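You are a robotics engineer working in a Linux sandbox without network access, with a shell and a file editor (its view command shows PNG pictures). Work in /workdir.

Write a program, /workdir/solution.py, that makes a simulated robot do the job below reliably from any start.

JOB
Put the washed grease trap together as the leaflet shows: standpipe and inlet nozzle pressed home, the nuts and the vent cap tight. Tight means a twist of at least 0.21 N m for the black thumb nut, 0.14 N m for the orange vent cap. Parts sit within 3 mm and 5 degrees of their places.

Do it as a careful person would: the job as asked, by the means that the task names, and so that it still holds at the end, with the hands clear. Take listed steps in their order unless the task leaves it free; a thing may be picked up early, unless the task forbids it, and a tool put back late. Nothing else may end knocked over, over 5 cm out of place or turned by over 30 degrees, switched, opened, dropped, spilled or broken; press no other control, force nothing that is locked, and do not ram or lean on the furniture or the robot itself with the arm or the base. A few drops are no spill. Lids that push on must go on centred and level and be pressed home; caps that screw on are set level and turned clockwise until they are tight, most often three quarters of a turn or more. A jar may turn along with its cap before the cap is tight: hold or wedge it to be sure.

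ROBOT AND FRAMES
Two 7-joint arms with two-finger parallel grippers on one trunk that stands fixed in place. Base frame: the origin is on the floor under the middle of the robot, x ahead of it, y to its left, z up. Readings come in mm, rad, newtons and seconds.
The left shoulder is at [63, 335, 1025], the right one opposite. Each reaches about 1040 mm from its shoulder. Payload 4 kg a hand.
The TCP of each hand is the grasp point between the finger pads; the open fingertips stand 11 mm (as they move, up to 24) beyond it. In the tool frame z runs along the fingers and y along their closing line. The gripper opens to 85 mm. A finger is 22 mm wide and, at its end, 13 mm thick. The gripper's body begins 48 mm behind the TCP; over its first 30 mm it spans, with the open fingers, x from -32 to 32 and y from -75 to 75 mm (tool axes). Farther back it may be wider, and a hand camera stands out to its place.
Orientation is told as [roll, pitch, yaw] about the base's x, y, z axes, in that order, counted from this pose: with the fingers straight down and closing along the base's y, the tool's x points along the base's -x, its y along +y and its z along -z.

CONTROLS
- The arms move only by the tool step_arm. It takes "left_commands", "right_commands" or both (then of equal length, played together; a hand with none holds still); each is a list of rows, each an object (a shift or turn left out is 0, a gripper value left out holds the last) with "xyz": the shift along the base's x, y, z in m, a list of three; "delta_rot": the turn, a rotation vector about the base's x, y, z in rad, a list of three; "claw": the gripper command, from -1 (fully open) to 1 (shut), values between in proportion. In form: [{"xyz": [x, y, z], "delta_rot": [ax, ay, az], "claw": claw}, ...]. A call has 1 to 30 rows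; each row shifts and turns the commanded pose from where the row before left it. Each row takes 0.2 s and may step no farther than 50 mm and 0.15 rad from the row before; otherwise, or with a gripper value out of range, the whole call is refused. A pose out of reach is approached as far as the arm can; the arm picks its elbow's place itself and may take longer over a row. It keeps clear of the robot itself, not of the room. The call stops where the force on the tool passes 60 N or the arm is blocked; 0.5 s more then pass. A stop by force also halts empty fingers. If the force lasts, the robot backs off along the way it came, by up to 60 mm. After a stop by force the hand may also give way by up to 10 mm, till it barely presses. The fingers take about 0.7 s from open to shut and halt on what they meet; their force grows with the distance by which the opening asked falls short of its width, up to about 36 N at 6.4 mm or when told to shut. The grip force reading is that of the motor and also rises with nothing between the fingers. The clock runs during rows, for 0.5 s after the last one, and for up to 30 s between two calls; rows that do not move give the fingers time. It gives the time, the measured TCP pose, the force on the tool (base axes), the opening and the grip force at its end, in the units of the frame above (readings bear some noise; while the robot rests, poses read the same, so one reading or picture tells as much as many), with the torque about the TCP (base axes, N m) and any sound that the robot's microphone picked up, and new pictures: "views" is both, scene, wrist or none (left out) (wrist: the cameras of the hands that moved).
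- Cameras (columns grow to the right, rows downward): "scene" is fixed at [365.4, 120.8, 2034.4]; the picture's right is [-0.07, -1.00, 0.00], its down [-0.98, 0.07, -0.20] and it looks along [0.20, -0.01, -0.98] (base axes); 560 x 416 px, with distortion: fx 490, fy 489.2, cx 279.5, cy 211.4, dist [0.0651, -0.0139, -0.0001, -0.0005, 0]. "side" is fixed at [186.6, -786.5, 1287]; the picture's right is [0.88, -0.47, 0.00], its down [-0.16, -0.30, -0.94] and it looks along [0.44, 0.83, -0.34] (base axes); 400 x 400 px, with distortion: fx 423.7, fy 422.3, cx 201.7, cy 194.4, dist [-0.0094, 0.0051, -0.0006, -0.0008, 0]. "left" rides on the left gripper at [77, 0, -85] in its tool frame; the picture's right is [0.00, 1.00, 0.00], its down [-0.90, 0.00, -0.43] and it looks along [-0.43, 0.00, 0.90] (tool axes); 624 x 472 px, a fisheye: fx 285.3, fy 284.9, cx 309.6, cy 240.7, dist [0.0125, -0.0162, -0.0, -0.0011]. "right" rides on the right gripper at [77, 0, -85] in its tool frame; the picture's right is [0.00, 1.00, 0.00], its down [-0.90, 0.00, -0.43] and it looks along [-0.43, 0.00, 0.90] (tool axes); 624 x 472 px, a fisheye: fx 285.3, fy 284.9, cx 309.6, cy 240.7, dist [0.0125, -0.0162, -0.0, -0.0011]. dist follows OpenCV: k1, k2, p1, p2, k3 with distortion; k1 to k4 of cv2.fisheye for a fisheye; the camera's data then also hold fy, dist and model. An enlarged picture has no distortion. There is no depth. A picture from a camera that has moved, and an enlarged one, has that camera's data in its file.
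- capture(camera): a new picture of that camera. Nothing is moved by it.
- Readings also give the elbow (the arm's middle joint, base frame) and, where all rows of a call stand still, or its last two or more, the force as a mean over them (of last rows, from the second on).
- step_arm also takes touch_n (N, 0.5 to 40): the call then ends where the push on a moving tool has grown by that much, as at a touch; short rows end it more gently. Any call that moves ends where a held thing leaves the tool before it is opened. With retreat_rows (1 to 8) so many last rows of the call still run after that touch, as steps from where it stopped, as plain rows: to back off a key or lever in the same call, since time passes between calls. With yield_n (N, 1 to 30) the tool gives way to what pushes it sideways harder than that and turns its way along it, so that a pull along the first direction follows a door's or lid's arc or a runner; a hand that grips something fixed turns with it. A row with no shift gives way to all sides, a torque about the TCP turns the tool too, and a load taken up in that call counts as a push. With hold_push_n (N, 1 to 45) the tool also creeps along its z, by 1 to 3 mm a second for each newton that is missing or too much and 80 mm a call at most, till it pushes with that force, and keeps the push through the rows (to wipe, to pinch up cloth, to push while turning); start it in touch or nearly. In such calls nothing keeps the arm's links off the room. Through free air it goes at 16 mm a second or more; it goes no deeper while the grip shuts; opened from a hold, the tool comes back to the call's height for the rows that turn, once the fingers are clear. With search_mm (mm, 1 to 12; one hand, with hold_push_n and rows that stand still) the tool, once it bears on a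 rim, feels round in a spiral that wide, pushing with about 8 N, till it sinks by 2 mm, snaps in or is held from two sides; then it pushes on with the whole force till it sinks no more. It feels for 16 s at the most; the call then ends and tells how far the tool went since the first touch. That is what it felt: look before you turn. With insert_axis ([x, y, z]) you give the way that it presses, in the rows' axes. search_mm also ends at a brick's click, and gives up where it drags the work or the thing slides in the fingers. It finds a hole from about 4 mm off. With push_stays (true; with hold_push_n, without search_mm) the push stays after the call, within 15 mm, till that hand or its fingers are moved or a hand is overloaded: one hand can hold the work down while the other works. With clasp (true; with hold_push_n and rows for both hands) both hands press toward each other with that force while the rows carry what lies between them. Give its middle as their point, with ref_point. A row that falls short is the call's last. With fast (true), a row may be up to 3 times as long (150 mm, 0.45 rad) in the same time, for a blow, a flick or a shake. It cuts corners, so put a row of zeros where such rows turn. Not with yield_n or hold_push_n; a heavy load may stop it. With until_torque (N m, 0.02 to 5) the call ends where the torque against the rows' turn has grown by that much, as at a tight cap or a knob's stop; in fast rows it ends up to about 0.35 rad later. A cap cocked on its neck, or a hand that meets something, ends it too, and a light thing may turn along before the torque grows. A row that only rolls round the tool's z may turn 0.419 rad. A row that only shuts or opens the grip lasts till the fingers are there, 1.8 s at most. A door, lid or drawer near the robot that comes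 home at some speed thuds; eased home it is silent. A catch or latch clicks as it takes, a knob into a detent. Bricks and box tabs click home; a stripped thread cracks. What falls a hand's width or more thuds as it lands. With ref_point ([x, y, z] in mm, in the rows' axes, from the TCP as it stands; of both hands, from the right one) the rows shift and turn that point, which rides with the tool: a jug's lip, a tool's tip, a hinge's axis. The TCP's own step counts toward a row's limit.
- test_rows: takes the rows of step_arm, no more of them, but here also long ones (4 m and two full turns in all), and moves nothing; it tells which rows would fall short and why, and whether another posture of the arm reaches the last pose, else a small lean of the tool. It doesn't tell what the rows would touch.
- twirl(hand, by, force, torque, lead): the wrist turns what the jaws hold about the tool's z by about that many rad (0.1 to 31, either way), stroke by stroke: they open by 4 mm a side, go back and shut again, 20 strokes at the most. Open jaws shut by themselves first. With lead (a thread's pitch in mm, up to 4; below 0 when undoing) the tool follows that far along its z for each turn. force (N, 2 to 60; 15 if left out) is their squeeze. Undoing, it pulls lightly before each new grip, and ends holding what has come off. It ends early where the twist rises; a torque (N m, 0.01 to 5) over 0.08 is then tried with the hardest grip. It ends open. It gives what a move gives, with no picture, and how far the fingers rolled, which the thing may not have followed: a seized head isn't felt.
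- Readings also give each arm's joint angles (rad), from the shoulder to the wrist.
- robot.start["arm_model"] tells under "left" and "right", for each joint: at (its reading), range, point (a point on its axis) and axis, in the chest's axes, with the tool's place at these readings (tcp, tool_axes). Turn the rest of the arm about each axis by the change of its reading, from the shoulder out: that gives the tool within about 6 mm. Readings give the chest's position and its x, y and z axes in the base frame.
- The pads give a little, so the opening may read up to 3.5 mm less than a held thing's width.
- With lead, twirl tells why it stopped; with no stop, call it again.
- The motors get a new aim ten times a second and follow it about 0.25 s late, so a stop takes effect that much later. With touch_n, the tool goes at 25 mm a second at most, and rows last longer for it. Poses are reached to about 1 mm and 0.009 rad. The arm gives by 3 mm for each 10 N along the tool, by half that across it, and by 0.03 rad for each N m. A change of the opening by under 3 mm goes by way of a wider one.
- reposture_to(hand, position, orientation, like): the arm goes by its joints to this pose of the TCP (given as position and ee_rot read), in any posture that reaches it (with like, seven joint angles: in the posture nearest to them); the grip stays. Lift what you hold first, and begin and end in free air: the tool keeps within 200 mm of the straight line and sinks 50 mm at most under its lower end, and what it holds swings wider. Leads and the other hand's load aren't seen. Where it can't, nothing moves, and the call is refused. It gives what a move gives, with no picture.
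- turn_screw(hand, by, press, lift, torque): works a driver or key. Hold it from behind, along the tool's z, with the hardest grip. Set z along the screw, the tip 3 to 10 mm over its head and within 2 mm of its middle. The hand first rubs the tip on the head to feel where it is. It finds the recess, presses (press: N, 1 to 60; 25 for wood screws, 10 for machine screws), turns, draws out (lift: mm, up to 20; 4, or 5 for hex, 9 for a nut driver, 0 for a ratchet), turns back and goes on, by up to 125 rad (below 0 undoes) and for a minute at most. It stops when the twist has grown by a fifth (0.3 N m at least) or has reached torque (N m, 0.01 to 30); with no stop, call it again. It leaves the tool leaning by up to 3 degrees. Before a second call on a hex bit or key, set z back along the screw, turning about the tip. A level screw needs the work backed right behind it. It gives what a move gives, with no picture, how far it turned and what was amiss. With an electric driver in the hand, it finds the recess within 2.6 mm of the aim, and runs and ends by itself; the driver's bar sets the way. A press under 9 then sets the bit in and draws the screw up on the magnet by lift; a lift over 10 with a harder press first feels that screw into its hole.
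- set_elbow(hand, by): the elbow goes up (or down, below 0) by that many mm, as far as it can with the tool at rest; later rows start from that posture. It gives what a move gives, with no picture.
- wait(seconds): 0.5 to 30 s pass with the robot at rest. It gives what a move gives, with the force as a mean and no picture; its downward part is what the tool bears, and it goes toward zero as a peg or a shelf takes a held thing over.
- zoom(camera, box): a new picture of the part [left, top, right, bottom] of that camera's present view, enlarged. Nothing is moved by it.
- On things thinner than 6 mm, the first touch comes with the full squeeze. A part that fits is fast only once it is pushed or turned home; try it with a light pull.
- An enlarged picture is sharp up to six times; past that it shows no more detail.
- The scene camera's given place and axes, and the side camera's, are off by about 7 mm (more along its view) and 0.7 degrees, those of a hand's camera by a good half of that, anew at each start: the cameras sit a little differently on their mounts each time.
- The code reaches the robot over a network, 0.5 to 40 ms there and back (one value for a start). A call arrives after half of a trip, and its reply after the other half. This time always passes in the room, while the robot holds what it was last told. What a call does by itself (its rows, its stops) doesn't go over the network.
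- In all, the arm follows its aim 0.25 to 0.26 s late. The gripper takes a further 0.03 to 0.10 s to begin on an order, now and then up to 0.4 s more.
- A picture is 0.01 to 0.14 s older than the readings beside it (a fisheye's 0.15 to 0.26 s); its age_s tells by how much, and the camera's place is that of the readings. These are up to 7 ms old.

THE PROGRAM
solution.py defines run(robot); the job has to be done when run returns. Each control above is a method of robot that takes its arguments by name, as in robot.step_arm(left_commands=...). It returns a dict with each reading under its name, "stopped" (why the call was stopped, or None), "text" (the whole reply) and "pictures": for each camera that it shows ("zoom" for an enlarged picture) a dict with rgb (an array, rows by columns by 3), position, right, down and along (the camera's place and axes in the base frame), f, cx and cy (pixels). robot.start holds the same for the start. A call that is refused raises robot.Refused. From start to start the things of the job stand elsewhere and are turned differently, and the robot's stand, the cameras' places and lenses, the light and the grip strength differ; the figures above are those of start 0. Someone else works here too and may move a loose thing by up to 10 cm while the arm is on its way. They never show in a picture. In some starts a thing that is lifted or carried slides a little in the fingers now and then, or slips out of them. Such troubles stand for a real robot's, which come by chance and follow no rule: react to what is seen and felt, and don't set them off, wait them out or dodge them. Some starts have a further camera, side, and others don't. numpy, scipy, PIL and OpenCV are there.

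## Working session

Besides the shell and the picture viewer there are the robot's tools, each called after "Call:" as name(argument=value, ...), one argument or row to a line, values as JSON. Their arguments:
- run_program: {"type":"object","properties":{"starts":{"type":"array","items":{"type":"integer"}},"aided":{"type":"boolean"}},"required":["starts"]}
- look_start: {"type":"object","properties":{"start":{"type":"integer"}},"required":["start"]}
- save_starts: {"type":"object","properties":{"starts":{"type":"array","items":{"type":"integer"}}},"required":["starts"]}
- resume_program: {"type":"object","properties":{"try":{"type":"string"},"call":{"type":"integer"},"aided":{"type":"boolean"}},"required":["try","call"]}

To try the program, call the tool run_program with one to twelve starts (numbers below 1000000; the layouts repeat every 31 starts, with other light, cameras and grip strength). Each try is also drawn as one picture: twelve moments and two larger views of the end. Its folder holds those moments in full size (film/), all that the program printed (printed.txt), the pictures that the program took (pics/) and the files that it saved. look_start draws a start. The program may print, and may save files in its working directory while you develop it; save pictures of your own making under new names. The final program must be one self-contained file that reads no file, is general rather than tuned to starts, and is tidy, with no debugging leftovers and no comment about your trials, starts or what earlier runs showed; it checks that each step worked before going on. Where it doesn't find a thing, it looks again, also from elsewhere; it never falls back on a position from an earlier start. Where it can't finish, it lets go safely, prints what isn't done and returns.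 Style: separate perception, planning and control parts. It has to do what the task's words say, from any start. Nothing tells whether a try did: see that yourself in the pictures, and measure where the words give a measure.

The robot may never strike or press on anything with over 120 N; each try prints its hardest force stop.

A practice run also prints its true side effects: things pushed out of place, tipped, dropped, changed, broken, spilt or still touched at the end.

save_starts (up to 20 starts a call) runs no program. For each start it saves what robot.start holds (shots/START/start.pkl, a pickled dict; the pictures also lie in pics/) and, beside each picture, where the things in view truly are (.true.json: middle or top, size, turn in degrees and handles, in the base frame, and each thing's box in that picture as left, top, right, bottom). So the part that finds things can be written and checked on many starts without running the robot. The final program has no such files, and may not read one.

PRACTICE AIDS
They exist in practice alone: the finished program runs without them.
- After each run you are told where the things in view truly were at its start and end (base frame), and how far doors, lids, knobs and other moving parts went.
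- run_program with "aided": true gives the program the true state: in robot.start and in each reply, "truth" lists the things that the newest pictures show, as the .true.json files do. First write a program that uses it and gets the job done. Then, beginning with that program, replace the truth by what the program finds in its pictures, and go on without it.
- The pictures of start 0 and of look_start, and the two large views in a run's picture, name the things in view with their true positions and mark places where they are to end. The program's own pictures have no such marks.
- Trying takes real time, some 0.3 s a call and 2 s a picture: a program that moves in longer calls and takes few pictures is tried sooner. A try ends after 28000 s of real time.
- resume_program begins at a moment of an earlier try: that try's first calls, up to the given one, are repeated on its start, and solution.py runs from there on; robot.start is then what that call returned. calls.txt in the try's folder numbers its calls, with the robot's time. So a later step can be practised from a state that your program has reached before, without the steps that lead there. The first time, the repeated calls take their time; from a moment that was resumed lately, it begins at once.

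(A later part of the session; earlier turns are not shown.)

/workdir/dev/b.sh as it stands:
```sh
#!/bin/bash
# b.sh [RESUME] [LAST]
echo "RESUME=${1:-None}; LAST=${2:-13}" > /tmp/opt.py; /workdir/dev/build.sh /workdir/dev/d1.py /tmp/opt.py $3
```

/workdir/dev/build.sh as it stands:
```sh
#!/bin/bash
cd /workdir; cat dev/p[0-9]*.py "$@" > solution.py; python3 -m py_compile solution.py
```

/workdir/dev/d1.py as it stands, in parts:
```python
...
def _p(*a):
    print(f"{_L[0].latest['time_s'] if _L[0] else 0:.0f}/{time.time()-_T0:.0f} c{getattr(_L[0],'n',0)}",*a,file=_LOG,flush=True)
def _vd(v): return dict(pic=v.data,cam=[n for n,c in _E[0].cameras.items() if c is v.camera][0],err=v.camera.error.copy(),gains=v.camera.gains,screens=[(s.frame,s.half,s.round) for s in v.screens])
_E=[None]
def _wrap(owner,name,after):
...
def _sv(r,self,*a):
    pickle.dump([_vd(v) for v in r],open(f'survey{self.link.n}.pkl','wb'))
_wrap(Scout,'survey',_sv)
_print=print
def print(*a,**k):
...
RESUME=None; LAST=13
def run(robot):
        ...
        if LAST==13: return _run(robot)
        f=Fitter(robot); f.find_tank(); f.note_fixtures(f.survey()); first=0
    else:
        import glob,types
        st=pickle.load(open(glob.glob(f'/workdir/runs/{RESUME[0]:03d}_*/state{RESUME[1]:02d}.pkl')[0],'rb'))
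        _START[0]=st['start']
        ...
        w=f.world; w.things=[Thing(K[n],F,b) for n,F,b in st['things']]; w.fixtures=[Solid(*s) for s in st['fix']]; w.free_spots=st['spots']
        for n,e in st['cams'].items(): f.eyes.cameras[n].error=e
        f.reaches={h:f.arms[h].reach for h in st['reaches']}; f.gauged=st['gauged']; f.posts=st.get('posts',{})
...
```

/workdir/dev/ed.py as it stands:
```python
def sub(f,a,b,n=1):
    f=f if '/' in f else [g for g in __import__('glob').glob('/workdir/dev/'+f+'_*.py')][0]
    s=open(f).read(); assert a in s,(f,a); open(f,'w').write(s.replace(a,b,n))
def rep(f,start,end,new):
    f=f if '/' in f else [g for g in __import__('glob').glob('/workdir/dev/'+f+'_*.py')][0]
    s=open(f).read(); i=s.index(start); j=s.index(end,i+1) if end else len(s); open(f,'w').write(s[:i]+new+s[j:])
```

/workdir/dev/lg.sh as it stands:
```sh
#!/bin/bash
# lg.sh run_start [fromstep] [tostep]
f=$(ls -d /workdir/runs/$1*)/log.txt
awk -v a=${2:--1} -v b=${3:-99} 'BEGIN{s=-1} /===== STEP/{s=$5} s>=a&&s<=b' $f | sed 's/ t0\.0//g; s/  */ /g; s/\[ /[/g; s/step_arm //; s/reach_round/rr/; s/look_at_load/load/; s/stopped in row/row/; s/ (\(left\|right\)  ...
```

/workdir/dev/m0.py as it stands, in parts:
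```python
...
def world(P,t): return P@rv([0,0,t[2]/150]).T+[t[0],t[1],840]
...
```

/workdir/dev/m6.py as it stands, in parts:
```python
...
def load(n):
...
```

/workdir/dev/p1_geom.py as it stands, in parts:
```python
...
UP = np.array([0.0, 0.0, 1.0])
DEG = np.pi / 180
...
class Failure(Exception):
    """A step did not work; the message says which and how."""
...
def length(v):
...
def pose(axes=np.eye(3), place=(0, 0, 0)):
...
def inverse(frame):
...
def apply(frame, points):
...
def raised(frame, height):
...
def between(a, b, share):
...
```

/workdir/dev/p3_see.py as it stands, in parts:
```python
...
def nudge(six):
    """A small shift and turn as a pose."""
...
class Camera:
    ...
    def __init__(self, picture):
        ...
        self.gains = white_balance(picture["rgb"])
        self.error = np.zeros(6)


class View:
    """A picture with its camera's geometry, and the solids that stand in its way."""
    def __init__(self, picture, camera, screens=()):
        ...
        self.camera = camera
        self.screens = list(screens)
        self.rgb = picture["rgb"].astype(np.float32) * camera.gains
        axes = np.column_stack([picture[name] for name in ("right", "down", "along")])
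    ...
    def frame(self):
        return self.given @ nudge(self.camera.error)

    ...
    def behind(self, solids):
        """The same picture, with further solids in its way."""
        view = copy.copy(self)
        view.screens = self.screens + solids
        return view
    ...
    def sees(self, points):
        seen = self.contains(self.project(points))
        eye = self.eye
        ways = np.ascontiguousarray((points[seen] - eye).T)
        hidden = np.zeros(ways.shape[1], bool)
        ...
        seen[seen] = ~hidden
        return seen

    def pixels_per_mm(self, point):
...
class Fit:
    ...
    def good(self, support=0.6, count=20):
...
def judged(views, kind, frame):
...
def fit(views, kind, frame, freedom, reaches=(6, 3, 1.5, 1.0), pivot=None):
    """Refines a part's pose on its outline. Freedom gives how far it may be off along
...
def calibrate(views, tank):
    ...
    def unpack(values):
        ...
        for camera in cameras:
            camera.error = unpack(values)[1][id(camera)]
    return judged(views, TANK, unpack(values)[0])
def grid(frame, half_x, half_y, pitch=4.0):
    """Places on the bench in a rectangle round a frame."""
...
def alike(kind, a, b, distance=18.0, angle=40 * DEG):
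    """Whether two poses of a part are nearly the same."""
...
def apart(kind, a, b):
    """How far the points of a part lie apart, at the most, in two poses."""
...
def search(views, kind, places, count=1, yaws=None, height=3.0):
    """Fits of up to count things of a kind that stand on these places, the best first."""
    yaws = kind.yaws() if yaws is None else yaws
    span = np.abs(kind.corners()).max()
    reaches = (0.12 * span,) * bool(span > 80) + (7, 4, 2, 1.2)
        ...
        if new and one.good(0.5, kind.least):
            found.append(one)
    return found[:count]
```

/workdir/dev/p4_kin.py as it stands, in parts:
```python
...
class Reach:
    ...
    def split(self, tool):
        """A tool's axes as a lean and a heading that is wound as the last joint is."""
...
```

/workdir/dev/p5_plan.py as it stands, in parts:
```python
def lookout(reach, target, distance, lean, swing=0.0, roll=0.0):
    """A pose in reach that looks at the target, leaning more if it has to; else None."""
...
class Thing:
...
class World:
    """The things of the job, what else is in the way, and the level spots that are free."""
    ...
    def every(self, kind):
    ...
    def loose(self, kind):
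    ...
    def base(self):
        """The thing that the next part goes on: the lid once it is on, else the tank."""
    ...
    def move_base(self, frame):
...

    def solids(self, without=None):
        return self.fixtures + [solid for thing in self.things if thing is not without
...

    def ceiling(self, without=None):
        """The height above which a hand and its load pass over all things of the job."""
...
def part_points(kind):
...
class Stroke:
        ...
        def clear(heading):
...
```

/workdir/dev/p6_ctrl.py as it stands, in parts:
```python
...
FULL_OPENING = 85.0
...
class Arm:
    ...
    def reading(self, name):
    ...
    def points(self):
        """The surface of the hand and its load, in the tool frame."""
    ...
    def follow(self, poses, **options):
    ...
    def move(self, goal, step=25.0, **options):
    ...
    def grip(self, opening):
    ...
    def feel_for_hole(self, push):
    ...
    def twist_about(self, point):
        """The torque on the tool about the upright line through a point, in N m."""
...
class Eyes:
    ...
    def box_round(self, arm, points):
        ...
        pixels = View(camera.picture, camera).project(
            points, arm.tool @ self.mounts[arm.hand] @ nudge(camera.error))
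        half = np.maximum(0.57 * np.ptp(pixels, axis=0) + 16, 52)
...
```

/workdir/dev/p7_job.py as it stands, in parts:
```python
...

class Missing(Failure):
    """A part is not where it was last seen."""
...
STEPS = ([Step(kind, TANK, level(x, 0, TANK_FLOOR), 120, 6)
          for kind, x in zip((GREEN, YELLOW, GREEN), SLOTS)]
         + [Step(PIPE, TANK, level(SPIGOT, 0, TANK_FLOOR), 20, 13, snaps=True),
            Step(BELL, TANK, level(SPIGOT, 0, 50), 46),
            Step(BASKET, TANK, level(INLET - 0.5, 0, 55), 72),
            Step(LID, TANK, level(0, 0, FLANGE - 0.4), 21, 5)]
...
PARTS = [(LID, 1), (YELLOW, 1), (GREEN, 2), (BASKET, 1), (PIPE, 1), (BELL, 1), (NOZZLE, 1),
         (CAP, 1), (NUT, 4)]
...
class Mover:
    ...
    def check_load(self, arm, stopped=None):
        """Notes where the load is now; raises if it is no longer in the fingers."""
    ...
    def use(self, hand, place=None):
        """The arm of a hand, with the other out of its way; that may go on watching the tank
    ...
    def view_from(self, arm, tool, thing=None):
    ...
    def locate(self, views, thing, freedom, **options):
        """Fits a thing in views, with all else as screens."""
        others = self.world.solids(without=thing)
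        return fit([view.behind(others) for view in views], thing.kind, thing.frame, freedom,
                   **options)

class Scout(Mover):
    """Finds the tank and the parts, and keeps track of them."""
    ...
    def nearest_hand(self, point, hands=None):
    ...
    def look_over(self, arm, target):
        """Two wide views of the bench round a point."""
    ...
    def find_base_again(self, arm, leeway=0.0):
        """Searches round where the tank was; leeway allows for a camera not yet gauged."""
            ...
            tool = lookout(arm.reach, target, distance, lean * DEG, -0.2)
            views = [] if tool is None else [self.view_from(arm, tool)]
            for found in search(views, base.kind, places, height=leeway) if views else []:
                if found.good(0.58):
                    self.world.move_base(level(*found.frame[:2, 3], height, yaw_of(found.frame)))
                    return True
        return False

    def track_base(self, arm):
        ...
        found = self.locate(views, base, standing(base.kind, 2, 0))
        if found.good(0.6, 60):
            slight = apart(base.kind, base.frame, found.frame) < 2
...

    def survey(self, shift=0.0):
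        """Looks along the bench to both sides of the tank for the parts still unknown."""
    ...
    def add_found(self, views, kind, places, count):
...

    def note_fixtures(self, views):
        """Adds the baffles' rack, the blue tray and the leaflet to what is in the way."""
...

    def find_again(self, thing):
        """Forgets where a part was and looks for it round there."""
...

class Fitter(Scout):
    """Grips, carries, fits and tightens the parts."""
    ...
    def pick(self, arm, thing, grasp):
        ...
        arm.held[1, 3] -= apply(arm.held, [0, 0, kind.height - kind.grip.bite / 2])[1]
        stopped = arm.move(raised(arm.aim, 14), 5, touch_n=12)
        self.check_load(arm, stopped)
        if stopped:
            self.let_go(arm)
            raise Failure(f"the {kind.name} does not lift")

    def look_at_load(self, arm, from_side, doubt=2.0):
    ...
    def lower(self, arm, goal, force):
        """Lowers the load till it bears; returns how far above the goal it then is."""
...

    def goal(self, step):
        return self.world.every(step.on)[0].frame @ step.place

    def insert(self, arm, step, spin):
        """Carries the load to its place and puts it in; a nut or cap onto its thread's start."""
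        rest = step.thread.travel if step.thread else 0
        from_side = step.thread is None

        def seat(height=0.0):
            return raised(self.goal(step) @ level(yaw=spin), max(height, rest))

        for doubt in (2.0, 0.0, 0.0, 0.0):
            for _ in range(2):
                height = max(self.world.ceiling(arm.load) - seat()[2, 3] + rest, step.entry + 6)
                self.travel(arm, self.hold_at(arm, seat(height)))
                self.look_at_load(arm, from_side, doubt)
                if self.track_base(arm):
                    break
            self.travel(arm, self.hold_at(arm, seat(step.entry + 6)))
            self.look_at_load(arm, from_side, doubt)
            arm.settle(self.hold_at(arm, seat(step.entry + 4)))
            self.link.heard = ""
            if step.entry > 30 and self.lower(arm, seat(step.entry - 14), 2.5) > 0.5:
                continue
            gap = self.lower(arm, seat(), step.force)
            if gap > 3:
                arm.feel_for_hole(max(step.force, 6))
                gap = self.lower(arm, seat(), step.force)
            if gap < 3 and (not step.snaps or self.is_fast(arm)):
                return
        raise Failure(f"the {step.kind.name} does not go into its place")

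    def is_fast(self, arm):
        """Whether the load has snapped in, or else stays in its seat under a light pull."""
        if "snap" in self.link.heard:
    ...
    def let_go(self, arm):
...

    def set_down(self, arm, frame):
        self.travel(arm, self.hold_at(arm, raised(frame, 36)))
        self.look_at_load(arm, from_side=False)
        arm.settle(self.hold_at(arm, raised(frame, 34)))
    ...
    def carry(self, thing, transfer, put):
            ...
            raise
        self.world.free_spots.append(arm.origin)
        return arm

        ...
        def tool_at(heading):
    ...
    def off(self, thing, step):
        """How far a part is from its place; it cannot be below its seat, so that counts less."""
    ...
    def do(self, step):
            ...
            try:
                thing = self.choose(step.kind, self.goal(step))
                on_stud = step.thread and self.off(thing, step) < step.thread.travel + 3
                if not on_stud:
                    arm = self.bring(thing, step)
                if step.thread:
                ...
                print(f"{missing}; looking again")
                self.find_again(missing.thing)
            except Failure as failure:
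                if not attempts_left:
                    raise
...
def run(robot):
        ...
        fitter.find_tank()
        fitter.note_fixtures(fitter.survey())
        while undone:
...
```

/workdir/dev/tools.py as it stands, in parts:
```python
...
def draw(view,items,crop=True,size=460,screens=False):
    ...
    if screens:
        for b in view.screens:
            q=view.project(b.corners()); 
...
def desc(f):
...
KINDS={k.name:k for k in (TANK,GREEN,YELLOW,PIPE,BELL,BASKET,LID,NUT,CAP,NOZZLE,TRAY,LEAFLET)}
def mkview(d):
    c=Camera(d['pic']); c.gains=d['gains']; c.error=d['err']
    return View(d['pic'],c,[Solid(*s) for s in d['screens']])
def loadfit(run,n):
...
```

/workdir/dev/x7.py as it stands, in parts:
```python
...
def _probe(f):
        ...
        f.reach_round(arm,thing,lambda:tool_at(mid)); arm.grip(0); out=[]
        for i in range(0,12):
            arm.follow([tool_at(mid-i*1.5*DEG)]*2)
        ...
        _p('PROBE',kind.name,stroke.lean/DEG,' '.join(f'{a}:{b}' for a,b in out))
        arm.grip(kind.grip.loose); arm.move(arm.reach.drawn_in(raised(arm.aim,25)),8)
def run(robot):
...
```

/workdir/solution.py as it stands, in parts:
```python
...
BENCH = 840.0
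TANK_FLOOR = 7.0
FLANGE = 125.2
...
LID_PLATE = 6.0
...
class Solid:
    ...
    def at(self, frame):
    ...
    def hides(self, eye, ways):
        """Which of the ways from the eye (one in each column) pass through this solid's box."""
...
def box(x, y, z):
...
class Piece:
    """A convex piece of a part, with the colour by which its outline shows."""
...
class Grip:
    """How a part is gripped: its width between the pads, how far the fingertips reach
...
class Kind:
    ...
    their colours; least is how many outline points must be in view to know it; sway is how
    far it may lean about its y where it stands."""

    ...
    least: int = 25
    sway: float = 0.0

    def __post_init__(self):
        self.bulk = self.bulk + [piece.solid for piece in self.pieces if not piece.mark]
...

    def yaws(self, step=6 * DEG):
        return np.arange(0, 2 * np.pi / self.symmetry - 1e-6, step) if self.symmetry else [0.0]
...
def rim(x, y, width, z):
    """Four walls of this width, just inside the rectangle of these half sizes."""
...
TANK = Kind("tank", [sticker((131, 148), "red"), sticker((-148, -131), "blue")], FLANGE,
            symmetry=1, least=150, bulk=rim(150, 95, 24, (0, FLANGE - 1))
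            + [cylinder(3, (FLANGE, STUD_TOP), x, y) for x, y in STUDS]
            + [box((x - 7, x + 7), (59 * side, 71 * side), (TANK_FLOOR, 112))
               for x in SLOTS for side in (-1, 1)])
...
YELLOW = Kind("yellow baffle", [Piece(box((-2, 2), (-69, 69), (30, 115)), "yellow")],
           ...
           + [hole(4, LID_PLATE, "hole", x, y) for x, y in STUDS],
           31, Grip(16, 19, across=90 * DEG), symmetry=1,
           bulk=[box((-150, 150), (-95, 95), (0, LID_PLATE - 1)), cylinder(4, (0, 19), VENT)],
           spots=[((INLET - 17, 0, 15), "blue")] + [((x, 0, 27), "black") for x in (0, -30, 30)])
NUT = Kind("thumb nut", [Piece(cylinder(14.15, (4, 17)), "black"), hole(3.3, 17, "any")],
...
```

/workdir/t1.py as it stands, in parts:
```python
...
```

```bash
cd /workdir && dev/lg.sh 023_start8 11 12 | cut -c1-175; grep -h track_base runs/023_start[89]/log.txt runs/022_start{2,10,15}/log.txt | awk '{print $5,$6,$7,$9,$10}' | awk '{print $1,$4,$5}' | tr '\n' ';'
```

```text
1624/4355 c855 ===== STEP 11 vent cap at call 855
1624/4357 c855 PLAN vent cap (541.9,385.5,843.6) y0.0 -> (602.2,-164.8,972.3) y-87.4 left head 90 lean 20 cant 0 end -42 m27
1643/4384 c861 fit107 rr vent cap (541.9,384.6,843.6) y0.0 s0.88 n50 d[-0.1 -0.9 -0. ] | err [-0.1 -0.4 0.1] t0
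1650/4395 c865 fit108 rr vent cap (542.1,384.5,843.3) y0.0 s0.81 n100 d[0.2 -0.1 -0.2] | err [0.1 -0.5 -0.2] t0
1650/4395 c865 fit109 rr vent cap (542.3,384.3,843.1) y0.0 s0.72 n50 d[0.2 -0.2 -0.2] | err [0.3 -0.7 -0.4] t0
1655/4405 c869 picked w 30.3 f 37.2
1665/4429 c873 fit110 load vent cap (601.4,-165.0,1016.5) y-132.3 t0.2 s0.96 n50 d[0.4 -0.7 0.9] | err [0.4 -0.1 -0. ] t0
1677/4459 c879 fit111 track_base lid (598.3,-76.5,964.8) y-87.0 s1.00 n25 d[0.1 0.3 0. ] | err [0.3 0.5 0.3] y0.0 t0
1681/4467 c882 fit112 load vent cap (602.0,-164.5,993.5) y-132.3 t0.4 s0.96 n50 d[0.5 -0.5 0.9] | err [0. -0.6 -0. ] t0
1686/4477 c885 # ['touch_n'] row 7: touch
1686/4477 c885 lower gap -0.3 xy [-0.4 0.4] F [0.6, 0.3, 0.9]
1688/4483 c887 STROKE right lean 0 127..-93
1702/4499 c892 fit113 rr vent cap (603.3,-165.0,977.9) y-132.3 s0.98 n50 d[1.4 -0.7 1.4] | err [0.3 -1. 0.4] t0
1708/4506 c896 fit114 rr vent cap (603.2,-165.1,977.6) y-132.3 s0.97 n100 d[-0. -0.1 -0.3] | err [0.2 -1.1 0.1] t0
1708/4506 c896 fit115 rr vent cap (603.7,-165.0,977.8) y-132.3 s0.98 n50 d[0.4 0.1 0.2] | err [0.7 -1. 0.3] t0
1761/4642 c917 # ['until_torque', 'fast'] row 10: the torque grew by the amount asked
1772/4674 c921 # ['until_torque'] row 12: the torque grew by the amount asked
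1778/4687 c925 # ['until_torque'] row 3: the torque grew by the amount asked
1795/4712 c936 fit116 check vent cap (602.1,-165.5,970.8) y0.0 s0.98 n150 d[-1.1 -0.4 -1.5] | err [-0.9 -1.5 -1.7] t0
1795/4712 c936 ===== STEP 12 inlet nozzle at call 936
1795/4713 c936 PLAN inlet nozzle (573.1,-608.9,837.9) y0.0 -> (594.3,6.3,969.3) y-87.4 right head -30 lean 10 cant 0 end 33 m35
1803/4720 c940 fit117 rr inlet nozzle (572.5,-608.5,837.8) y0.0 s1.00 n84 d[-0.6 0.4 -0. ] | err [-0.5 -0.5 -1.7] t0
1810/4728 c944 fit118 rr inlet nozzle (572.7,-608.8,839.9) y0.0 s0.96 n178 d[0.2 -0.2 2.1] | err [-0.3 -0.8 0.4] t0
1810/4728 c944 fit119 rr inlet nozzle (572.5,-608.8,839.8) y0.0 s0.93 n95 d[-0.2 0. -0.1] | err [-0.5 -0.8 0.3] t0
1814/4734 c947 picked w 30.7 f 37.8
1823/4749 c952 fit120 load inlet nozzle (593.5,7.6,1014.7) y63.3 t0.1 s0.90 n125 d[0.2 -0.8 -0.4] | err [-0.5 -0.4 0.2] t0
1827/4758 c956 fit121 track_base lid (601.9,-76.3,964.8) y-83.9 s0.79 n120 d[3.7 0.6 0. ] | err [3.9 0.7 0.3] y3.1 t0
1832/4769 c961 fit122 load inlet nozzle (592.7,6.1,987.9) y66.5 t0.6 s0.86 n127 d[0. -0.9 -0.6] | err [-0.1 -0.7 -0.6] t0
1841/4788 c967 # ['touch_n'] heard: snap
1841/4788 c967 lower gap -0.4 xy [-0.1 -0.3] F [-3.0, -2.3, 7.5]
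1851/4808 c976 fit123 check inlet nozzle (593.3,5.6,968.4) y66.0 s0.92 n271 d[0.4 -0.5 -0.5] | err [0.3 -0.4 -0.1] t0
tank s0.96 n329;tank s1.00 n309;tank s0.99 n279;tank s0.97 n279;tank s1.00 n156;tank s1.00 n144;tank s0.98 n200;tank s1.00 n93;lid s0.90 n361;lid s0.82 n295;lid s0.74 n253;lid s0.93 n190;lid s1.00 n25;lid s0.79 n120;tank s1.00 n345;tank s0.91 n280;tank s0.97 n279;tank s0.99 n158;tank s1.00 n138;tank s0.96 n237;tank s1.00 n93;lid s0.93 n356;lid s0.91 n284;lid s0.84 n213;lid s0.93 n197;lid s0.59 n29;lid s0.87 n99;tank s0.98 n333;tank s0.99 n279;tank s0.97 n279;tank s1.00 n158;tank s1.00 n143;tank s0.99 n245;tank s1.00 n53;lid s0.79 n363;lid s0.88 n288;lid s0.87 n313;lid s0.75 n244;lid s0.93 n151;lid s0.90 n165;lid s0.91 n160;lid s0.90 n168;lid s0.95 n177;lid s0.96 n195;tank s0.97 n372;tank s0.99 n294;tank s0.87 n279;tank s1.00 n248;tank s1.00 n137;tank s1.00 n279;tank s1.00 n51;lid s0.89 n333;lid s0.84 n270;lid s0.89 n192;lid s0.89 n234;lid s0.95 n229;lid s0.70 n306;lid s0.76 n164;tank s0.99 n342;tank s0.98 n279;tank s0.99 n279;tank s0.96 n279;tank s1.00 n154;tank s1.00 n143;tank s0.98 n235;tank s1.00 n93;lid s0.93 n357;lid s0.82 n302;lid s0.76 n255;lid s0.97 n202;lid s0.00 n0;lid s0.94 n94;
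```

View /workdir/runs/023_start8/film.png

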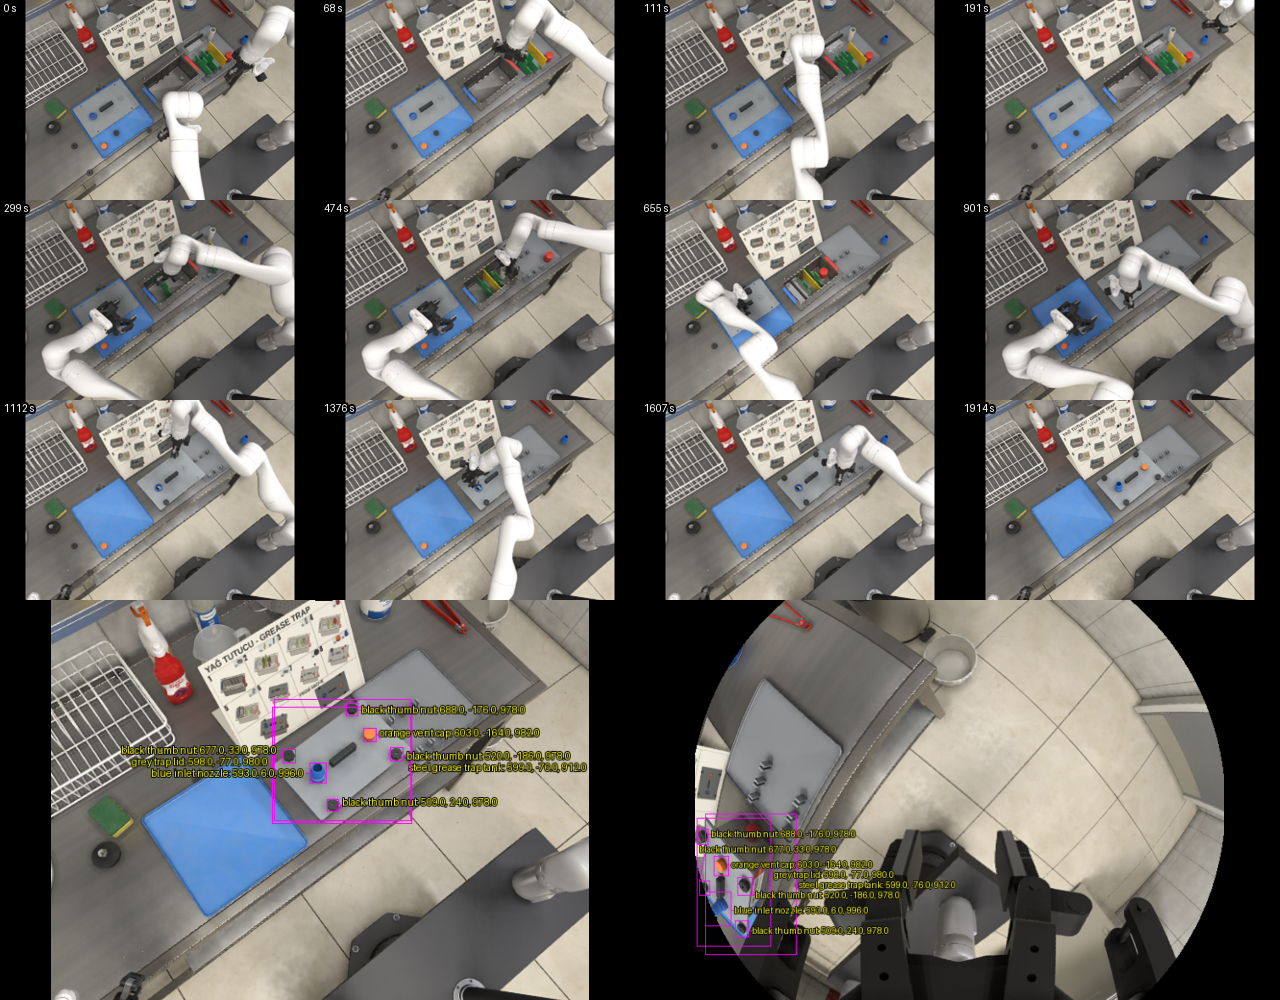

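```bash
cd /workdir && dmesg 2>/dev/null | grep -i -E 'killed|oom' | tail; for s in 7 8 9; do grep -m1 'STEP 0' runs/023_start$s/log.txt; grep -m1 'search lid' runs/023_start$s/log.txt | cut -c1-40; done; cat dev/t1.py
```

```text
190/1390 c100 ===== STEP 0 green baffle at call 100
190/367 c100  search lid: ['(710.4,265.4
192/1388 c100 ===== STEP 0 green baffle at call 100
192/369 c100  search lid: ['(710.8,265.0
181/1360 c94 ===== STEP 0 green baffle at call 94
181/349 c94  search lid: ['(761.0,364.7,
from tools import *
vs=[mkview(v) for v in pickle.load(open('/workdir/runs/019_start1/survey96.pkl','rb'))]
w=World(); w.things=[Thing(TANK,level(599.5,16.1,840,-93.7*DEG),True)]
class Dm: pass
s=Dm(); s.world=w
for kind,count in PARTS:
    t=time.time(); n=len(w.things)
    places=grid(w.things[0].frame,780,420)
    r=search([v.behind(w.solids()) for v in vs],kind,places,count)
    w.things+=[Thing(kind,f.frame) for f in r]
    print(kind.name,round(time.time()-t,1),[desc(f) for f in r])
sheet([draw(v,[(t.kind,t.frame) for t in w.things],False,620) for v in vs],'/workdir/v/f.png',3)
```

```bash
cd /workdir && cat > /tmp/a.py <<'E'
import sys; sys.path[:0]=['/workdir/dev']
from tools import *
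import resource,cProfile,pstats
run=sys.argv[1]
st=pickle.load(open(f'/workdir/runs/{run}/state00.pkl','rb'))
vs=[mkview(d) for d in pickle.load(open(sorted(glob.glob(f'/workdir/runs/{run}/survey*.pkl'))[0],'rb'))]
w=World(); w.things=[Thing(TANK,st['things'][0][1],True)]
class Dm: pass
s=Dm(); s.world=w
pr=cProfile.Profile(); pr.enable()
for kind,count in PARTS:
    t=time.process_time(); n=len(w.things)
    Scout.add_found(s,vs,kind,grid(w.things[0].frame,780,420),count)
    print(kind.name,round(time.process_time()-t,1),round(resource.getrusage(0).ru_maxrss/1e3),[desc(t.frame) for t in w.things[n:]])
pr.disable(); pstats.Stats(pr).sort_stats('cumtime').print_stats(22)
E
python3 /tmp/a.py 023_start8 | cut -c1-220
```

```text
lid 33.4 340 ['[710.76 264.99 842.68] yaw -90.11 tilt 0.00']
yellow baffle 9.2 400 ['[ 581.97 -385.89  844.01] yaw 89.96 tilt 2.65']
green baffle 12.4 454 ['[ 581.75 -340.24  844.85] yaw 90.22 tilt 2.27', '[ 582.51 -293.98  839.38] yaw 90.11 tilt 2.16']
strainer basket 25.8 458 ['[ 733.01 -350.46  843.08] yaw -0.38 tilt 0.00']
standpipe 8.7 569 ['[ 707.24 -461.64  844.46] yaw 0.00 tilt 0.00']
siphon bell 2.9 638 ['[ 542.41 -453.    843.25] yaw 0.00 tilt 0.00']
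inlet nozzle 4.1 638 ['[ 573.05 -608.91  837.86] yaw 0.00 tilt 0.00']
vent cap 1.4 675 ['[541.94 385.5  843.56] yaw 0.00 tilt 0.00']
thumb nut 6.3 676 ['[633.65 503.16 840.05] yaw 0.00 tilt 0.00', '[562.49 301.32 843.67] yaw 0.00 tilt 0.00', '[477.78 508.37 840.91] yaw 0.00 tilt 0.00', '[473.15 155.8  838.77] yaw 0.00 tilt 0.00']
         16920362 function calls (16918131 primitive calls) in 103.051 seconds

   Ordered by: cumulative time
   List reduced from 402 to 22 due to restriction <22>

   ncalls  tottime  percall  cumtime  percall filename:lineno(function)
        9    0.164    0.018  103.027   11.447 S:1470(add_found)
        9    0.006    0.001  102.672   11.408 S:725(search)
        9    0.397    0.044   83.586    9.287 S:684(likely_poses)
     3321    1.622    0.000   60.195    0.018 S:658(outline_scores)
    10863    4.680    0.000   56.203    0.005 S:487(outline)
    23435    2.379    0.000   39.081    0.002 S:421(sees)
   160086   11.796    0.000   33.419    0.000 S:395(project)
   644217   21.630    0.000   27.712    0.000 S:178(hides)
       45    0.006    0.000   18.978    0.422 S:605(fit)
   213853    1.525    0.000   17.557    0.000 S:381(frame)
   224443    0.804    0.000   16.763    0.000 S:345(nudge)
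      309    0.031    0.000   14.841    0.048 S:677(coloured)
   224762    0.454    0.000   12.680    0.000 S:54(rotation)
   224762   12.073    0.000   12.073    0.000 {Rodrigues}
    10344    0.086    0.000    8.738    0.001 S:622(<lambda>)
      246    0.023    0.000    8.013    0.033 S:572(match)
```

```bash
cd /workdir && cat > /tmp/e.py <<'E'
import sys; sys.path[:0]=['/workdir/dev']
from ed import *
sub('p3','''        self.error = np.zeros(6)

''','''        self.gauge(np.zeros(6))

    def gauge(self, error):
        self.error = error
        self.offset = nudge(error)

''')
sub('p3','return self.given @ nudge(self.camera.error)','return self.given @ self.camera.offset')
sub('p3','camera.error = unpack(values)[1][id(camera)]','camera.gauge(unpack(values)[1][id(camera)])')
sub('p6','self.mounts[arm.hand] @ nudge(camera.error))','self.mounts[arm.hand] @ camera.offset)')
sub('p3','''        self.screens = list(screens)
''','''        self.screens = Screens(screens)
''')
sub('p3','view.screens = self.screens + solids','view.screens = Screens(self.screens.solids + solids)')
rep('p3','        eye = self.eye\n        ways = np.asc','        return seen\n','''        if seen.any():
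            seen[seen] = ~self.screens.hide(self.eye, points[seen])
''')
sub('p3','''class View:''','''class Screens:
    """Solids that may stand between an eye and what it looks at."""

    def __init__(self, solids):
        self.solids = list(solids)
        self.middles = np.array([solid.frame[:3, 3] for solid in solids]).reshape(-1, 3)
        self.radii = np.array([length(solid.half) for solid in solids])

    def hide(self, eye, points):
        middle = points.mean(axis=0)
        way = middle - eye
        share = np.clip((self.middles - eye) @ way / (way @ way), 0, 1)
        beside = np.linalg.norm(self.middles - eye - share[:, None] * way, axis=1)
        near = beside < self.radii + np.linalg.norm(points - middle, axis=1).max()
        ways = np.ascontiguousarray((points - eye).T)
        hidden = np.zeros(len(points), bool)
        for solid in itertools.compress(self.solids, near):
            hidden |= solid.hides(eye, ways)
        return hidden


class View:''')
sub('p3','''            found.append(one)
    return found[:count]''','''            found.append(one)
    for view in views:
        view.channels.clear()
    return found[:count]''')
sub('/workdir/dev/d1.py','for s in v.screens]','for s in v.screens.solids]')
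sub('/workdir/dev/d1.py','f.eyes.cameras[n].error=e','f.eyes.cameras[n].gauge(e)')
sub('/workdir/dev/tools.py',"c.error=d['err']","c.gauge(d['err'])")
sub('/workdir/dev/tools.py',"for b in view.screens:","for b in view.screens.solids:")
E
python3 /tmp/e.py; python3 /tmp/a.py 023_start8 | cut -c1-220 | grep -v nix
```

```text
lid 17.0 340 ['[710.76 264.99 842.68] yaw -90.11 tilt 0.00']
yellow baffle 5.8 340 ['[ 581.97 -385.89  844.01] yaw 89.96 tilt 2.65']
green baffle 7.5 340 ['[ 581.75 -340.24  844.85] yaw 90.22 tilt 2.27', '[ 582.51 -293.98  839.38] yaw 90.11 tilt 2.16']
strainer basket 16.3 340 ['[ 733.01 -350.46  843.08] yaw -0.38 tilt 0.00']
standpipe 4.1 340 ['[ 707.24 -461.64  844.46] yaw 0.00 tilt 0.00']
siphon bell 1.8 340 ['[ 542.41 -453.    843.25] yaw 0.00 tilt 0.00']
inlet nozzle 2.9 340 ['[ 573.05 -608.91  837.86] yaw 0.00 tilt 0.00']
vent cap 1.1 340 ['[541.94 385.5  843.56] yaw 0.00 tilt 0.00']
thumb nut 4.2 340 ['[633.65 503.16 840.05] yaw 0.00 tilt 0.00', '[562.49 301.32 843.67] yaw 0.00 tilt 0.00', '[477.78 508.37 840.91] yaw 0.00 tilt 0.00', '[473.15 155.8  838.77] yaw 0.00 tilt 0.00']
         12506762 function calls (12504531 primitive calls) in 59.534 seconds

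   Ordered by: cumulative time
   List reduced from 405 to 22 due to restriction <22>

   ncalls  tottime  percall  cumtime  percall filename:lineno(function)
        9    0.145    0.016   59.510    6.612 S:1493(add_found)
        9    0.005    0.001   59.163    6.574 S:746(search)
        9    0.340    0.038   47.916    5.324 S:705(likely_poses)
     3321    1.351    0.000   31.158    0.009 S:679(outline_scores)
    10863    3.611    0.000   25.514    0.002 S:508(outline)
    23435    0.570    0.000   17.382    0.001 S:446(sees)
   160086    9.082    0.000   16.099    0.000 S:420(project)
    21529    1.474    0.000   12.844    0.001 S:381(hide)
      309    0.024    0.000   12.819    0.041 S:698(coloured)
       45    0.005    0.000   11.189    0.249 S:626(fit)
   171987    7.579    0.000    9.535    0.000 S:178(hides)
   706680    5.940    0.000    5.940    0.000 {method 'reduce' of 'numpy.ufunc' objects}
    10344    0.074    0.000    5.228    0.001 S:643(<lambda>)
```

```bash
cd /workdir && cat > /tmp/e.py <<'E'
import sys; sys.path[:0]=['/workdir/dev']
from ed import *
# --- lid tracked together with what is fitted on it
sub('p2','''    def yaws(self, step''','''    def carrying(self, kind, frame):
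        """How this kind looks with a part on it at a pose."""
        whole = copy.copy(self)
        whole.pieces = self.pieces + [Piece(piece.solid.at(frame), piece.colour, piece.mark)
                                      for piece in kind.pieces]
        return whole

    def yaws(self, step''')
sub('p2','''    far it may lean about its y where it stands."""''','''    far it may lean about its y where it stands; deck is where other parts can stand on it."""''')
sub('p2','''    sway: float = 0.0
''','''    sway: float = 0.0
    deck: Solid = None
''')
sub('p2','''            symmetry=1, least=150, bulk=rim(''','''            symmetry=1, least=150, deck=box((-115, 115), (-60, 60), (0, TANK_FLOOR)),
            bulk=rim(''')
sub('p2','''           31, Grip(16, 19, across=90 * DEG), symmetry=1,
''','''           31, Grip(16, 19, across=90 * DEG), symmetry=1,
           deck=box((-150, 150), (-95, 95), (0, LID_PLATE)),
''')
rep('p5','    def solids(self, without=None):','    def ceiling','''    def riders(self, thing):
        """The parts that are fitted on top of a thing."""
        return [other for other in self.things if thing.kind is LID and thing.fitted
                and other.fitted and other.frame[2, 3] > thing.frame[2, 3]]

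    def looks(self, thing):
        kind = thing.kind
        for rider in self.riders(thing):
            kind = kind.carrying(rider.kind, inverse(thing.frame) @ rider.frame)
        return kind

    def solids(self, without=None):
        gone = [without] + self.riders(without) if without else []
        return self.fixtures + [solid for thing in self.things if thing not in gone
                                for solid in thing.solids()]

    def standing_room(self, places, decks):
        """Those of the places on the bench where no known thing stands; with decks, also
        those on the tank's floor and on the lid."""
        places = places.copy()
        for thing in sorted(self.things, key=lambda thing: thing.frame[2, 3]):
            local = np.abs(apply(inverse(thing.frame), places * [1, 1, 0])[:, :2])
            size = np.abs(part_points(thing.kind)).max(axis=0)[:2]
            places[(local < size + 2).all(axis=1), 2] = 0
            deck = thing.kind.deck
            if decks and deck:
                places[(local < deck.half[:2]).all(axis=1), 2] = thing.frame[2, 3] + 2 * deck.half[2]
        return places[places[:, 2] > 0]

''')
sub('p7','''        return fit([view.behind(others) for view in views], thing.kind, thing.frame, freedom,
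                   **options)''','''        return fit([view.behind(others) for view in views], self.world.looks(thing), thing.frame,
                   freedom, **options)''')
sub('p7','for found in search(views, base.kind, places, height=leeway) if views else []:','for found in search(views, self.world.looks(base), places, height=leeway):')
sub('p7','''            views = [] if tool is None else [self.view_from(arm, tool)]
''','''            views = [self.view_from(arm, tool)] if tool is not None else []
''')
sub('p3','''    yaws = kind.yaws() if yaws is None else yaws
''','''    if not views:
        return []
    yaws = kind.yaws() if yaws is None else yaws
''')
rep('p7','        if found.good(0.6, 60):','        return True\n\n    def survey','''        if found.good(0.6, 60) and apart(base.kind, base.frame, found.frame) < 2:
            self.world.move_base(between(base.frame, found.frame, 0.35))
        elif found.good(0.6, 60):
            if found.support > self.locate(views, base, np.zeros(6), reaches=()).support + 0.2:
                self.world.move_base(found.frame)
        elif found.count >= 40 and found.support < 0.5:
            if not self.find_base_again(self.use(arm.hand)):
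                raise Failure("the tank was not found again")
            return False
''')
rep('p7','    def survey(self','    def note_fixtures','''    def look_along(self, shift=0.0):
        """Views along the bench to both sides of the tank."""
        tank = self.world.every(TANK)[0].frame
        stations = [apply(tank, [x + shift, 0, 0]) for x in (-520, -270, 0, 270, 520)]
        views = []
        for station in sorted(stations, key=bearing, reverse=True):
            arm = self.use(self.nearest_hand(station))
            arm.grip(FULL_OPENING)
            views += self.look_over(arm, station + UP * 60 * (length(station - tank[:3, 3]) < 200))
        return views

    def survey(self):
        """Finds the parts and what else stands round the tank."""
        views, bench = self.look_along(), grid(self.world.base().frame, 780, 420)
        for kind, count in PARTS:
            self.add_found(views, kind, self.world.standing_room(bench, decks=False), count)
        self.note_fixtures(views)

    def add_found(self, views, kind, places, count=1):
        """Adds up to count things of a kind that are seen on the places and not yet known."""
        known = self.world.every(kind)
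        views = [view.behind(self.world.solids()) for view in views]
        new = [found for found in search(views, kind, places, count + len(known))
               if not any(alike(kind, found.frame, thing.frame, 15, np.pi) for thing in known)]
        self.world.things += [Thing(kind, found.frame) for found in new[:count]]

''')
rep('p7','    def find_again(self','class Fitter','''    def goal(self, step):
        return self.world.every(step.on)[0].frame @ step.place

    def seek(self, views, step, region):
        """Adds a part for the step that is seen in a region or on the way into its place."""
        way_in = step.kind.spot * [1, 1, 0] + UP * np.arange(0, step.entry + 12, 2)[:, None]
        places = [self.world.standing_room(region, decks=True), apply(self.goal(step), way_in)]
        self.add_found(views, step.kind, np.vstack(places))

    def find_again(self, thing, step):
        """Forgets where a part was and looks for it round there."""
        self.world.things.remove(thing)
        place = np.array([*thing.frame[:2, 3], BENCH + 30])
        if length((thing.frame - self.world.base().frame)[:2, 3]) < 190:
            place[2] = BENCH + FLANGE - 20
        arm = self.use(self.nearest_hand(place))
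        arm.grip(FULL_OPENING)
        views = self.look_over(arm, place)
        self.seek(views + [self.view_from(arm, tool) for tool in [
            lookout(arm.reach, place, 260, 25 * DEG, 0.6 * arm.reach.side)] if tool is not None],
            step, grid(thing.frame, 220, 220))

    def choose(self, step):
        """The loose part that is to be fitted in a step."""
        for shift in (120, -120, 0):
            if not self.world.loose(step.kind):
                self.seek(self.look_along(shift), step, grid(self.world.base().frame, 780, 420))
        if not self.world.loose(step.kind):
            raise Lost(f"no {step.kind.name} was found")
        return min(self.world.loose(step.kind),
                   key=lambda thing: length((thing.frame - self.goal(step))[:2, 3]))


''')
sub('p7','''class Missing(Failure):''','''class Lost(Failure):
    """A part is nowhere to be seen."""


class Missing(Failure):''')
sub('p7','''    def goal(self, step):
        return self.world.every(step.on)[0].frame @ step.place

    def insert(''','''    def engaged(self, thing, step):
        """Whether a part already stands in the way into its place."""
        gap = (thing.frame - self.goal(step))[:3, 3]
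        most = step.thread.travel + 3 if step.thread else step.entry - 3
        return length(gap[:2]) < 3.5 and -6 < gap[2] < most

    def press(self, arm, step, seat):
        """Pushes the load down onto its seat; tells whether it got there."""
        self.link.heard = ""
        gap = self.lower(arm, seat, step.force)
        if gap > 3:
            arm.feel_for_hole(max(step.force, 6))
            gap = self.lower(arm, seat, step.force)
        return gap < 3 and (not step.snaps or self.is_fast(arm))

    def insert(''')
rep('p7','''            self.link.heard = ""
            if step.entry > 30''','''        raise Failure(f"the {step.kind.name} does not go''','''            if step.entry > 30 and self.lower(arm, seat(step.entry - 14), 2.5) > 0.5:
                continue
            if self.press(arm, step, seat()):
                return
''')
sub('p7','''        for doubt in (2.0, 0.0, 0.0, 0.0):''','''        if self.engaged(arm.load, step) and self.press(arm, step, seat()):
            return
        self.lift(arm)
        for doubt in (2.0, 0.0, 0.0, 0.0):''')
sub('p7','''        stopped = arm.move(raised(arm.aim, 14), 5, touch_n=12)
        self.check_load(arm, stopped)
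        if stopped:
            self.let_go(arm)
            raise Failure(f"the {kind.name} does not lift")
''','''
    def lift(self, arm):
        name = arm.load.kind.name
        stopped = arm.move(raised(arm.aim, 14), 5, touch_n=12)
        self.check_load(arm, stopped)
        if stopped:
            self.let_go(arm)
            raise Failure(f"the {name} does not lift")
''')
sub('p7','''    def set_down(self, arm, frame):
''','''    def set_down(self, arm, frame):
        self.lift(arm)
''')
sub('p7','''        self.world.free_spots.append(arm.origin)
''','''        if arm.origin[2, 3] < BENCH + 6:
            self.world.free_spots.append(arm.origin)
''')
sub('p7','''                thing = self.choose(step.kind, self.goal(step))
                on_stud = step.thread and self.off(thing, step) < step.thread.travel + 3
                if not on_stud:
''','''                thing = self.choose(step)
                if not (step.thread and self.engaged(thing, step)):
''')
sub('p7','self.find_again(missing.thing)','self.find_again(missing.thing, step)')
sub('p7','''            except Failure as failure:
                if not attempts_left:''','''            except Failure as failure:
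                if isinstance(failure, Lost) or not attempts_left:''')
sub('p7','fitter.note_fixtures(fitter.survey())','fitter.survey()')
sub('/workdir/dev/d1.py',"_wrap(Scout,'survey',_sv)","_wrap(Scout,'look_along',_sv)\n_wrap(Scout,'seek',lambda r,s,v,*a:_sv(v,s))")
sub('/workdir/dev/d1.py',"f.note_fixtures(f.survey())","f.survey()")
sub('/workdir/dev/d1.py',"glob.glob(f'/workdir/runs/{RESUME[0]:03d}_*/state{RESUME[1]:02d}.pkl')[0]","f'/workdir/runs/{RESUME[0]}/state{RESUME[1]:02d}.pkl'")
E
python3 /tmp/e.py; grep -n "def fit" -A24 dev/p3*.py | head -30
```

```text
291:def fit(views, kind, frame, freedom, reaches=(6, 3, 1.5, 1.0), pivot=None):
292-    """Refines a part's pose on its outline. Freedom gives how far it may be off along
293-    and about the pivot's axes; the pivot is the part's own frame if left out."""
294-    pivot = frame if pivot is None else pivot
295-    freedom = np.asarray(freedom, float)
296-    free = np.flatnonzero(freedom)
297-    held = inverse(pivot) @ frame
298-
299-    def placed(values):
300-        six = np.zeros(6)
301-        six[free] = values * freedom[free]
302-        return pivot @ nudge(six) @ held
303-
304-    values = np.zeros(len(free))
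305-    for reach in reaches:
306-        matches = match(views, kind, placed(values), reach)
307-        values = least_squares(
308-            lambda v: np.concatenate([robust(misfit(matches, placed(v)), max(reach / 3, 0.4)), v]),
309-            values, diff_step=None, max_nfev=12).x
310-    return judged(views, kind, placed(values))
311-
312-
313-def calibrate(views, tank):
314-    """Finds the mounting errors of the views' cameras together with the tank's pose."""
315-    cameras = list({id(view.camera): view.camera for view in views}.values())
```

```bash
cd /workdir && cat > /tmp/e.py <<'E'
import sys; sys.path[:0]=['/workdir/dev']
from ed import *
rep('/workdir/dev/x7.py',"        for i in range(0,12):","        arm.grip(kind.grip.loose); arm.move","""        for i in range(0,16):
            arm.follow([tool_at(mid-i*3*DEG)]*6)
            ts=[t for t in f.link.latest.get('truth',[]) if length(np.array(t['centre'])-apply(thing.frame,[0,0,9]))<8]
            out.append((round((mid-arm.reach.split(arm.tool)[1])/DEG),round(float(arm.twist_about(thing.frame[:3,3])),2),round(ts[0]['yaw']) if ts else None,arm.opening))
            if out[-1][1]>2.4*step.thread.twist: break
        _p('PROBE',kind.name,stroke.lean/DEG,arm.reading('grasp_force'),' '.join(f'{a}:{b}/y{c}/w{d}' for a,b,c,d in out))
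""")
E
python3 /tmp/e.py; dev/b.sh None 13 dev/x7.py && cat > /tmp/a.py <<'E'
import sys; sys.path[:0]=['/workdir/dev']
from tools import *
# lid fit with riders on the case that drifted
for run,n,k in (('023_start8',121,12),('023_start8',111,11),('023_start9',94,11),('023_start9',104,12)):
    st=pickle.load(open(f'/workdir/runs/{run}/state{k}.pkl','rb'))
    w=World(); w.things=[Thing(KINDS[n_],F,b) for n_,F,b in st['things']]
    d=loadfit(run,n); lid=w.base(); mine=[s.frame[:3,3] for r in w.riders(lid) for s in r.solids()]
    vs=[]
    for v in d['views']:
        v.screens=Screens([s for s in v.screens.solids if min(length(s.frame[:3,3]-m) for m in mine)>1.5]); vs.append(v)
    K=w.looks(lid); f=fit(vs,K,d['start'],d['freedom']); print(desc(d['start']),'->',desc(f),judged(vs,K,d['start']).support)
st=pickle.load(open(f'/workdir/runs/023_start7/state02.pkl','rb')) if 0 else pickle.load(open(f'/workdir/runs/023_start7/state01.pkl','rb'))
w=World(); w.things=[Thing(KINDS[n_],F,b) for n_,F,b in st['things'] if 'yellow' not in n_]
print(sorted(glob.glob('/workdir/runs/023_start7/survey*')))
vs=[mkview(d) for d in pickle.load(open('/workdir/runs/023_start7/survey227.pkl','rb'))]
s=Scout.__new__(Scout); s.world=w; T=time.time()
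s.seek(vs,STEPS[1],grid(w.base().frame,220,220)); print([desc(t.frame) for t in w.every(YELLOW)],time.time()-T)
E
python3 /tmp/a.py
```

```text
[598.18 -76.85 964.8 ] yaw -87.35 tilt 0.00 -> [597.33 -76.58 964.8 ] yaw -87.25 tilt 0.00 sup 0.74 n 461 0.6298701298701299
[598.18 -76.85 964.8 ] yaw -87.35 tilt 0.00 -> [598.11 -76.52 964.8 ] yaw -87.27 tilt 0.00 sup 0.78 n 328 0.7659574468085106
[643.2   16.25 964.8 ] yaw -89.28 tilt 0.00 -> [643.48  16.7  964.8 ] yaw -89.29 tilt 0.00 sup 0.78 n 333 0.7891566265060241
[643.2   16.25 964.8 ] yaw -89.28 tilt 0.00 -> [642.89  16.67 964.8 ] yaw -89.18 tilt 0.00 sup 0.81 n 418 0.7690476190476191
['/workdir/runs/023_start7/survey100.pkl', '/workdir/runs/023_start7/survey227.pkl', '/workdir/runs/023_start7/survey263.pkl', '/workdir/runs/023_start7/survey294.pkl', '/workdir/runs/023_start7/survey328.pkl', '/workdir/runs/023_start7/survey362.pkl', '/workdir/runs/023_start7/survey395.pkl', '/workdir/runs/023_start7/survey429.pkl', '/workdir/runs/023_start7/survey465.pkl', '/workdir/runs/023_start7/survey496.pkl', '/workdir/runs/023_start7/survey530.pkl', '/workdir/runs/023_start7/survey564.pkl', '/workdir/runs/023_start7/survey597.pkl']
['[616.93 -71.14 847.31] yaw 91.26 tilt 0.35'] 6.650745153427124
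```

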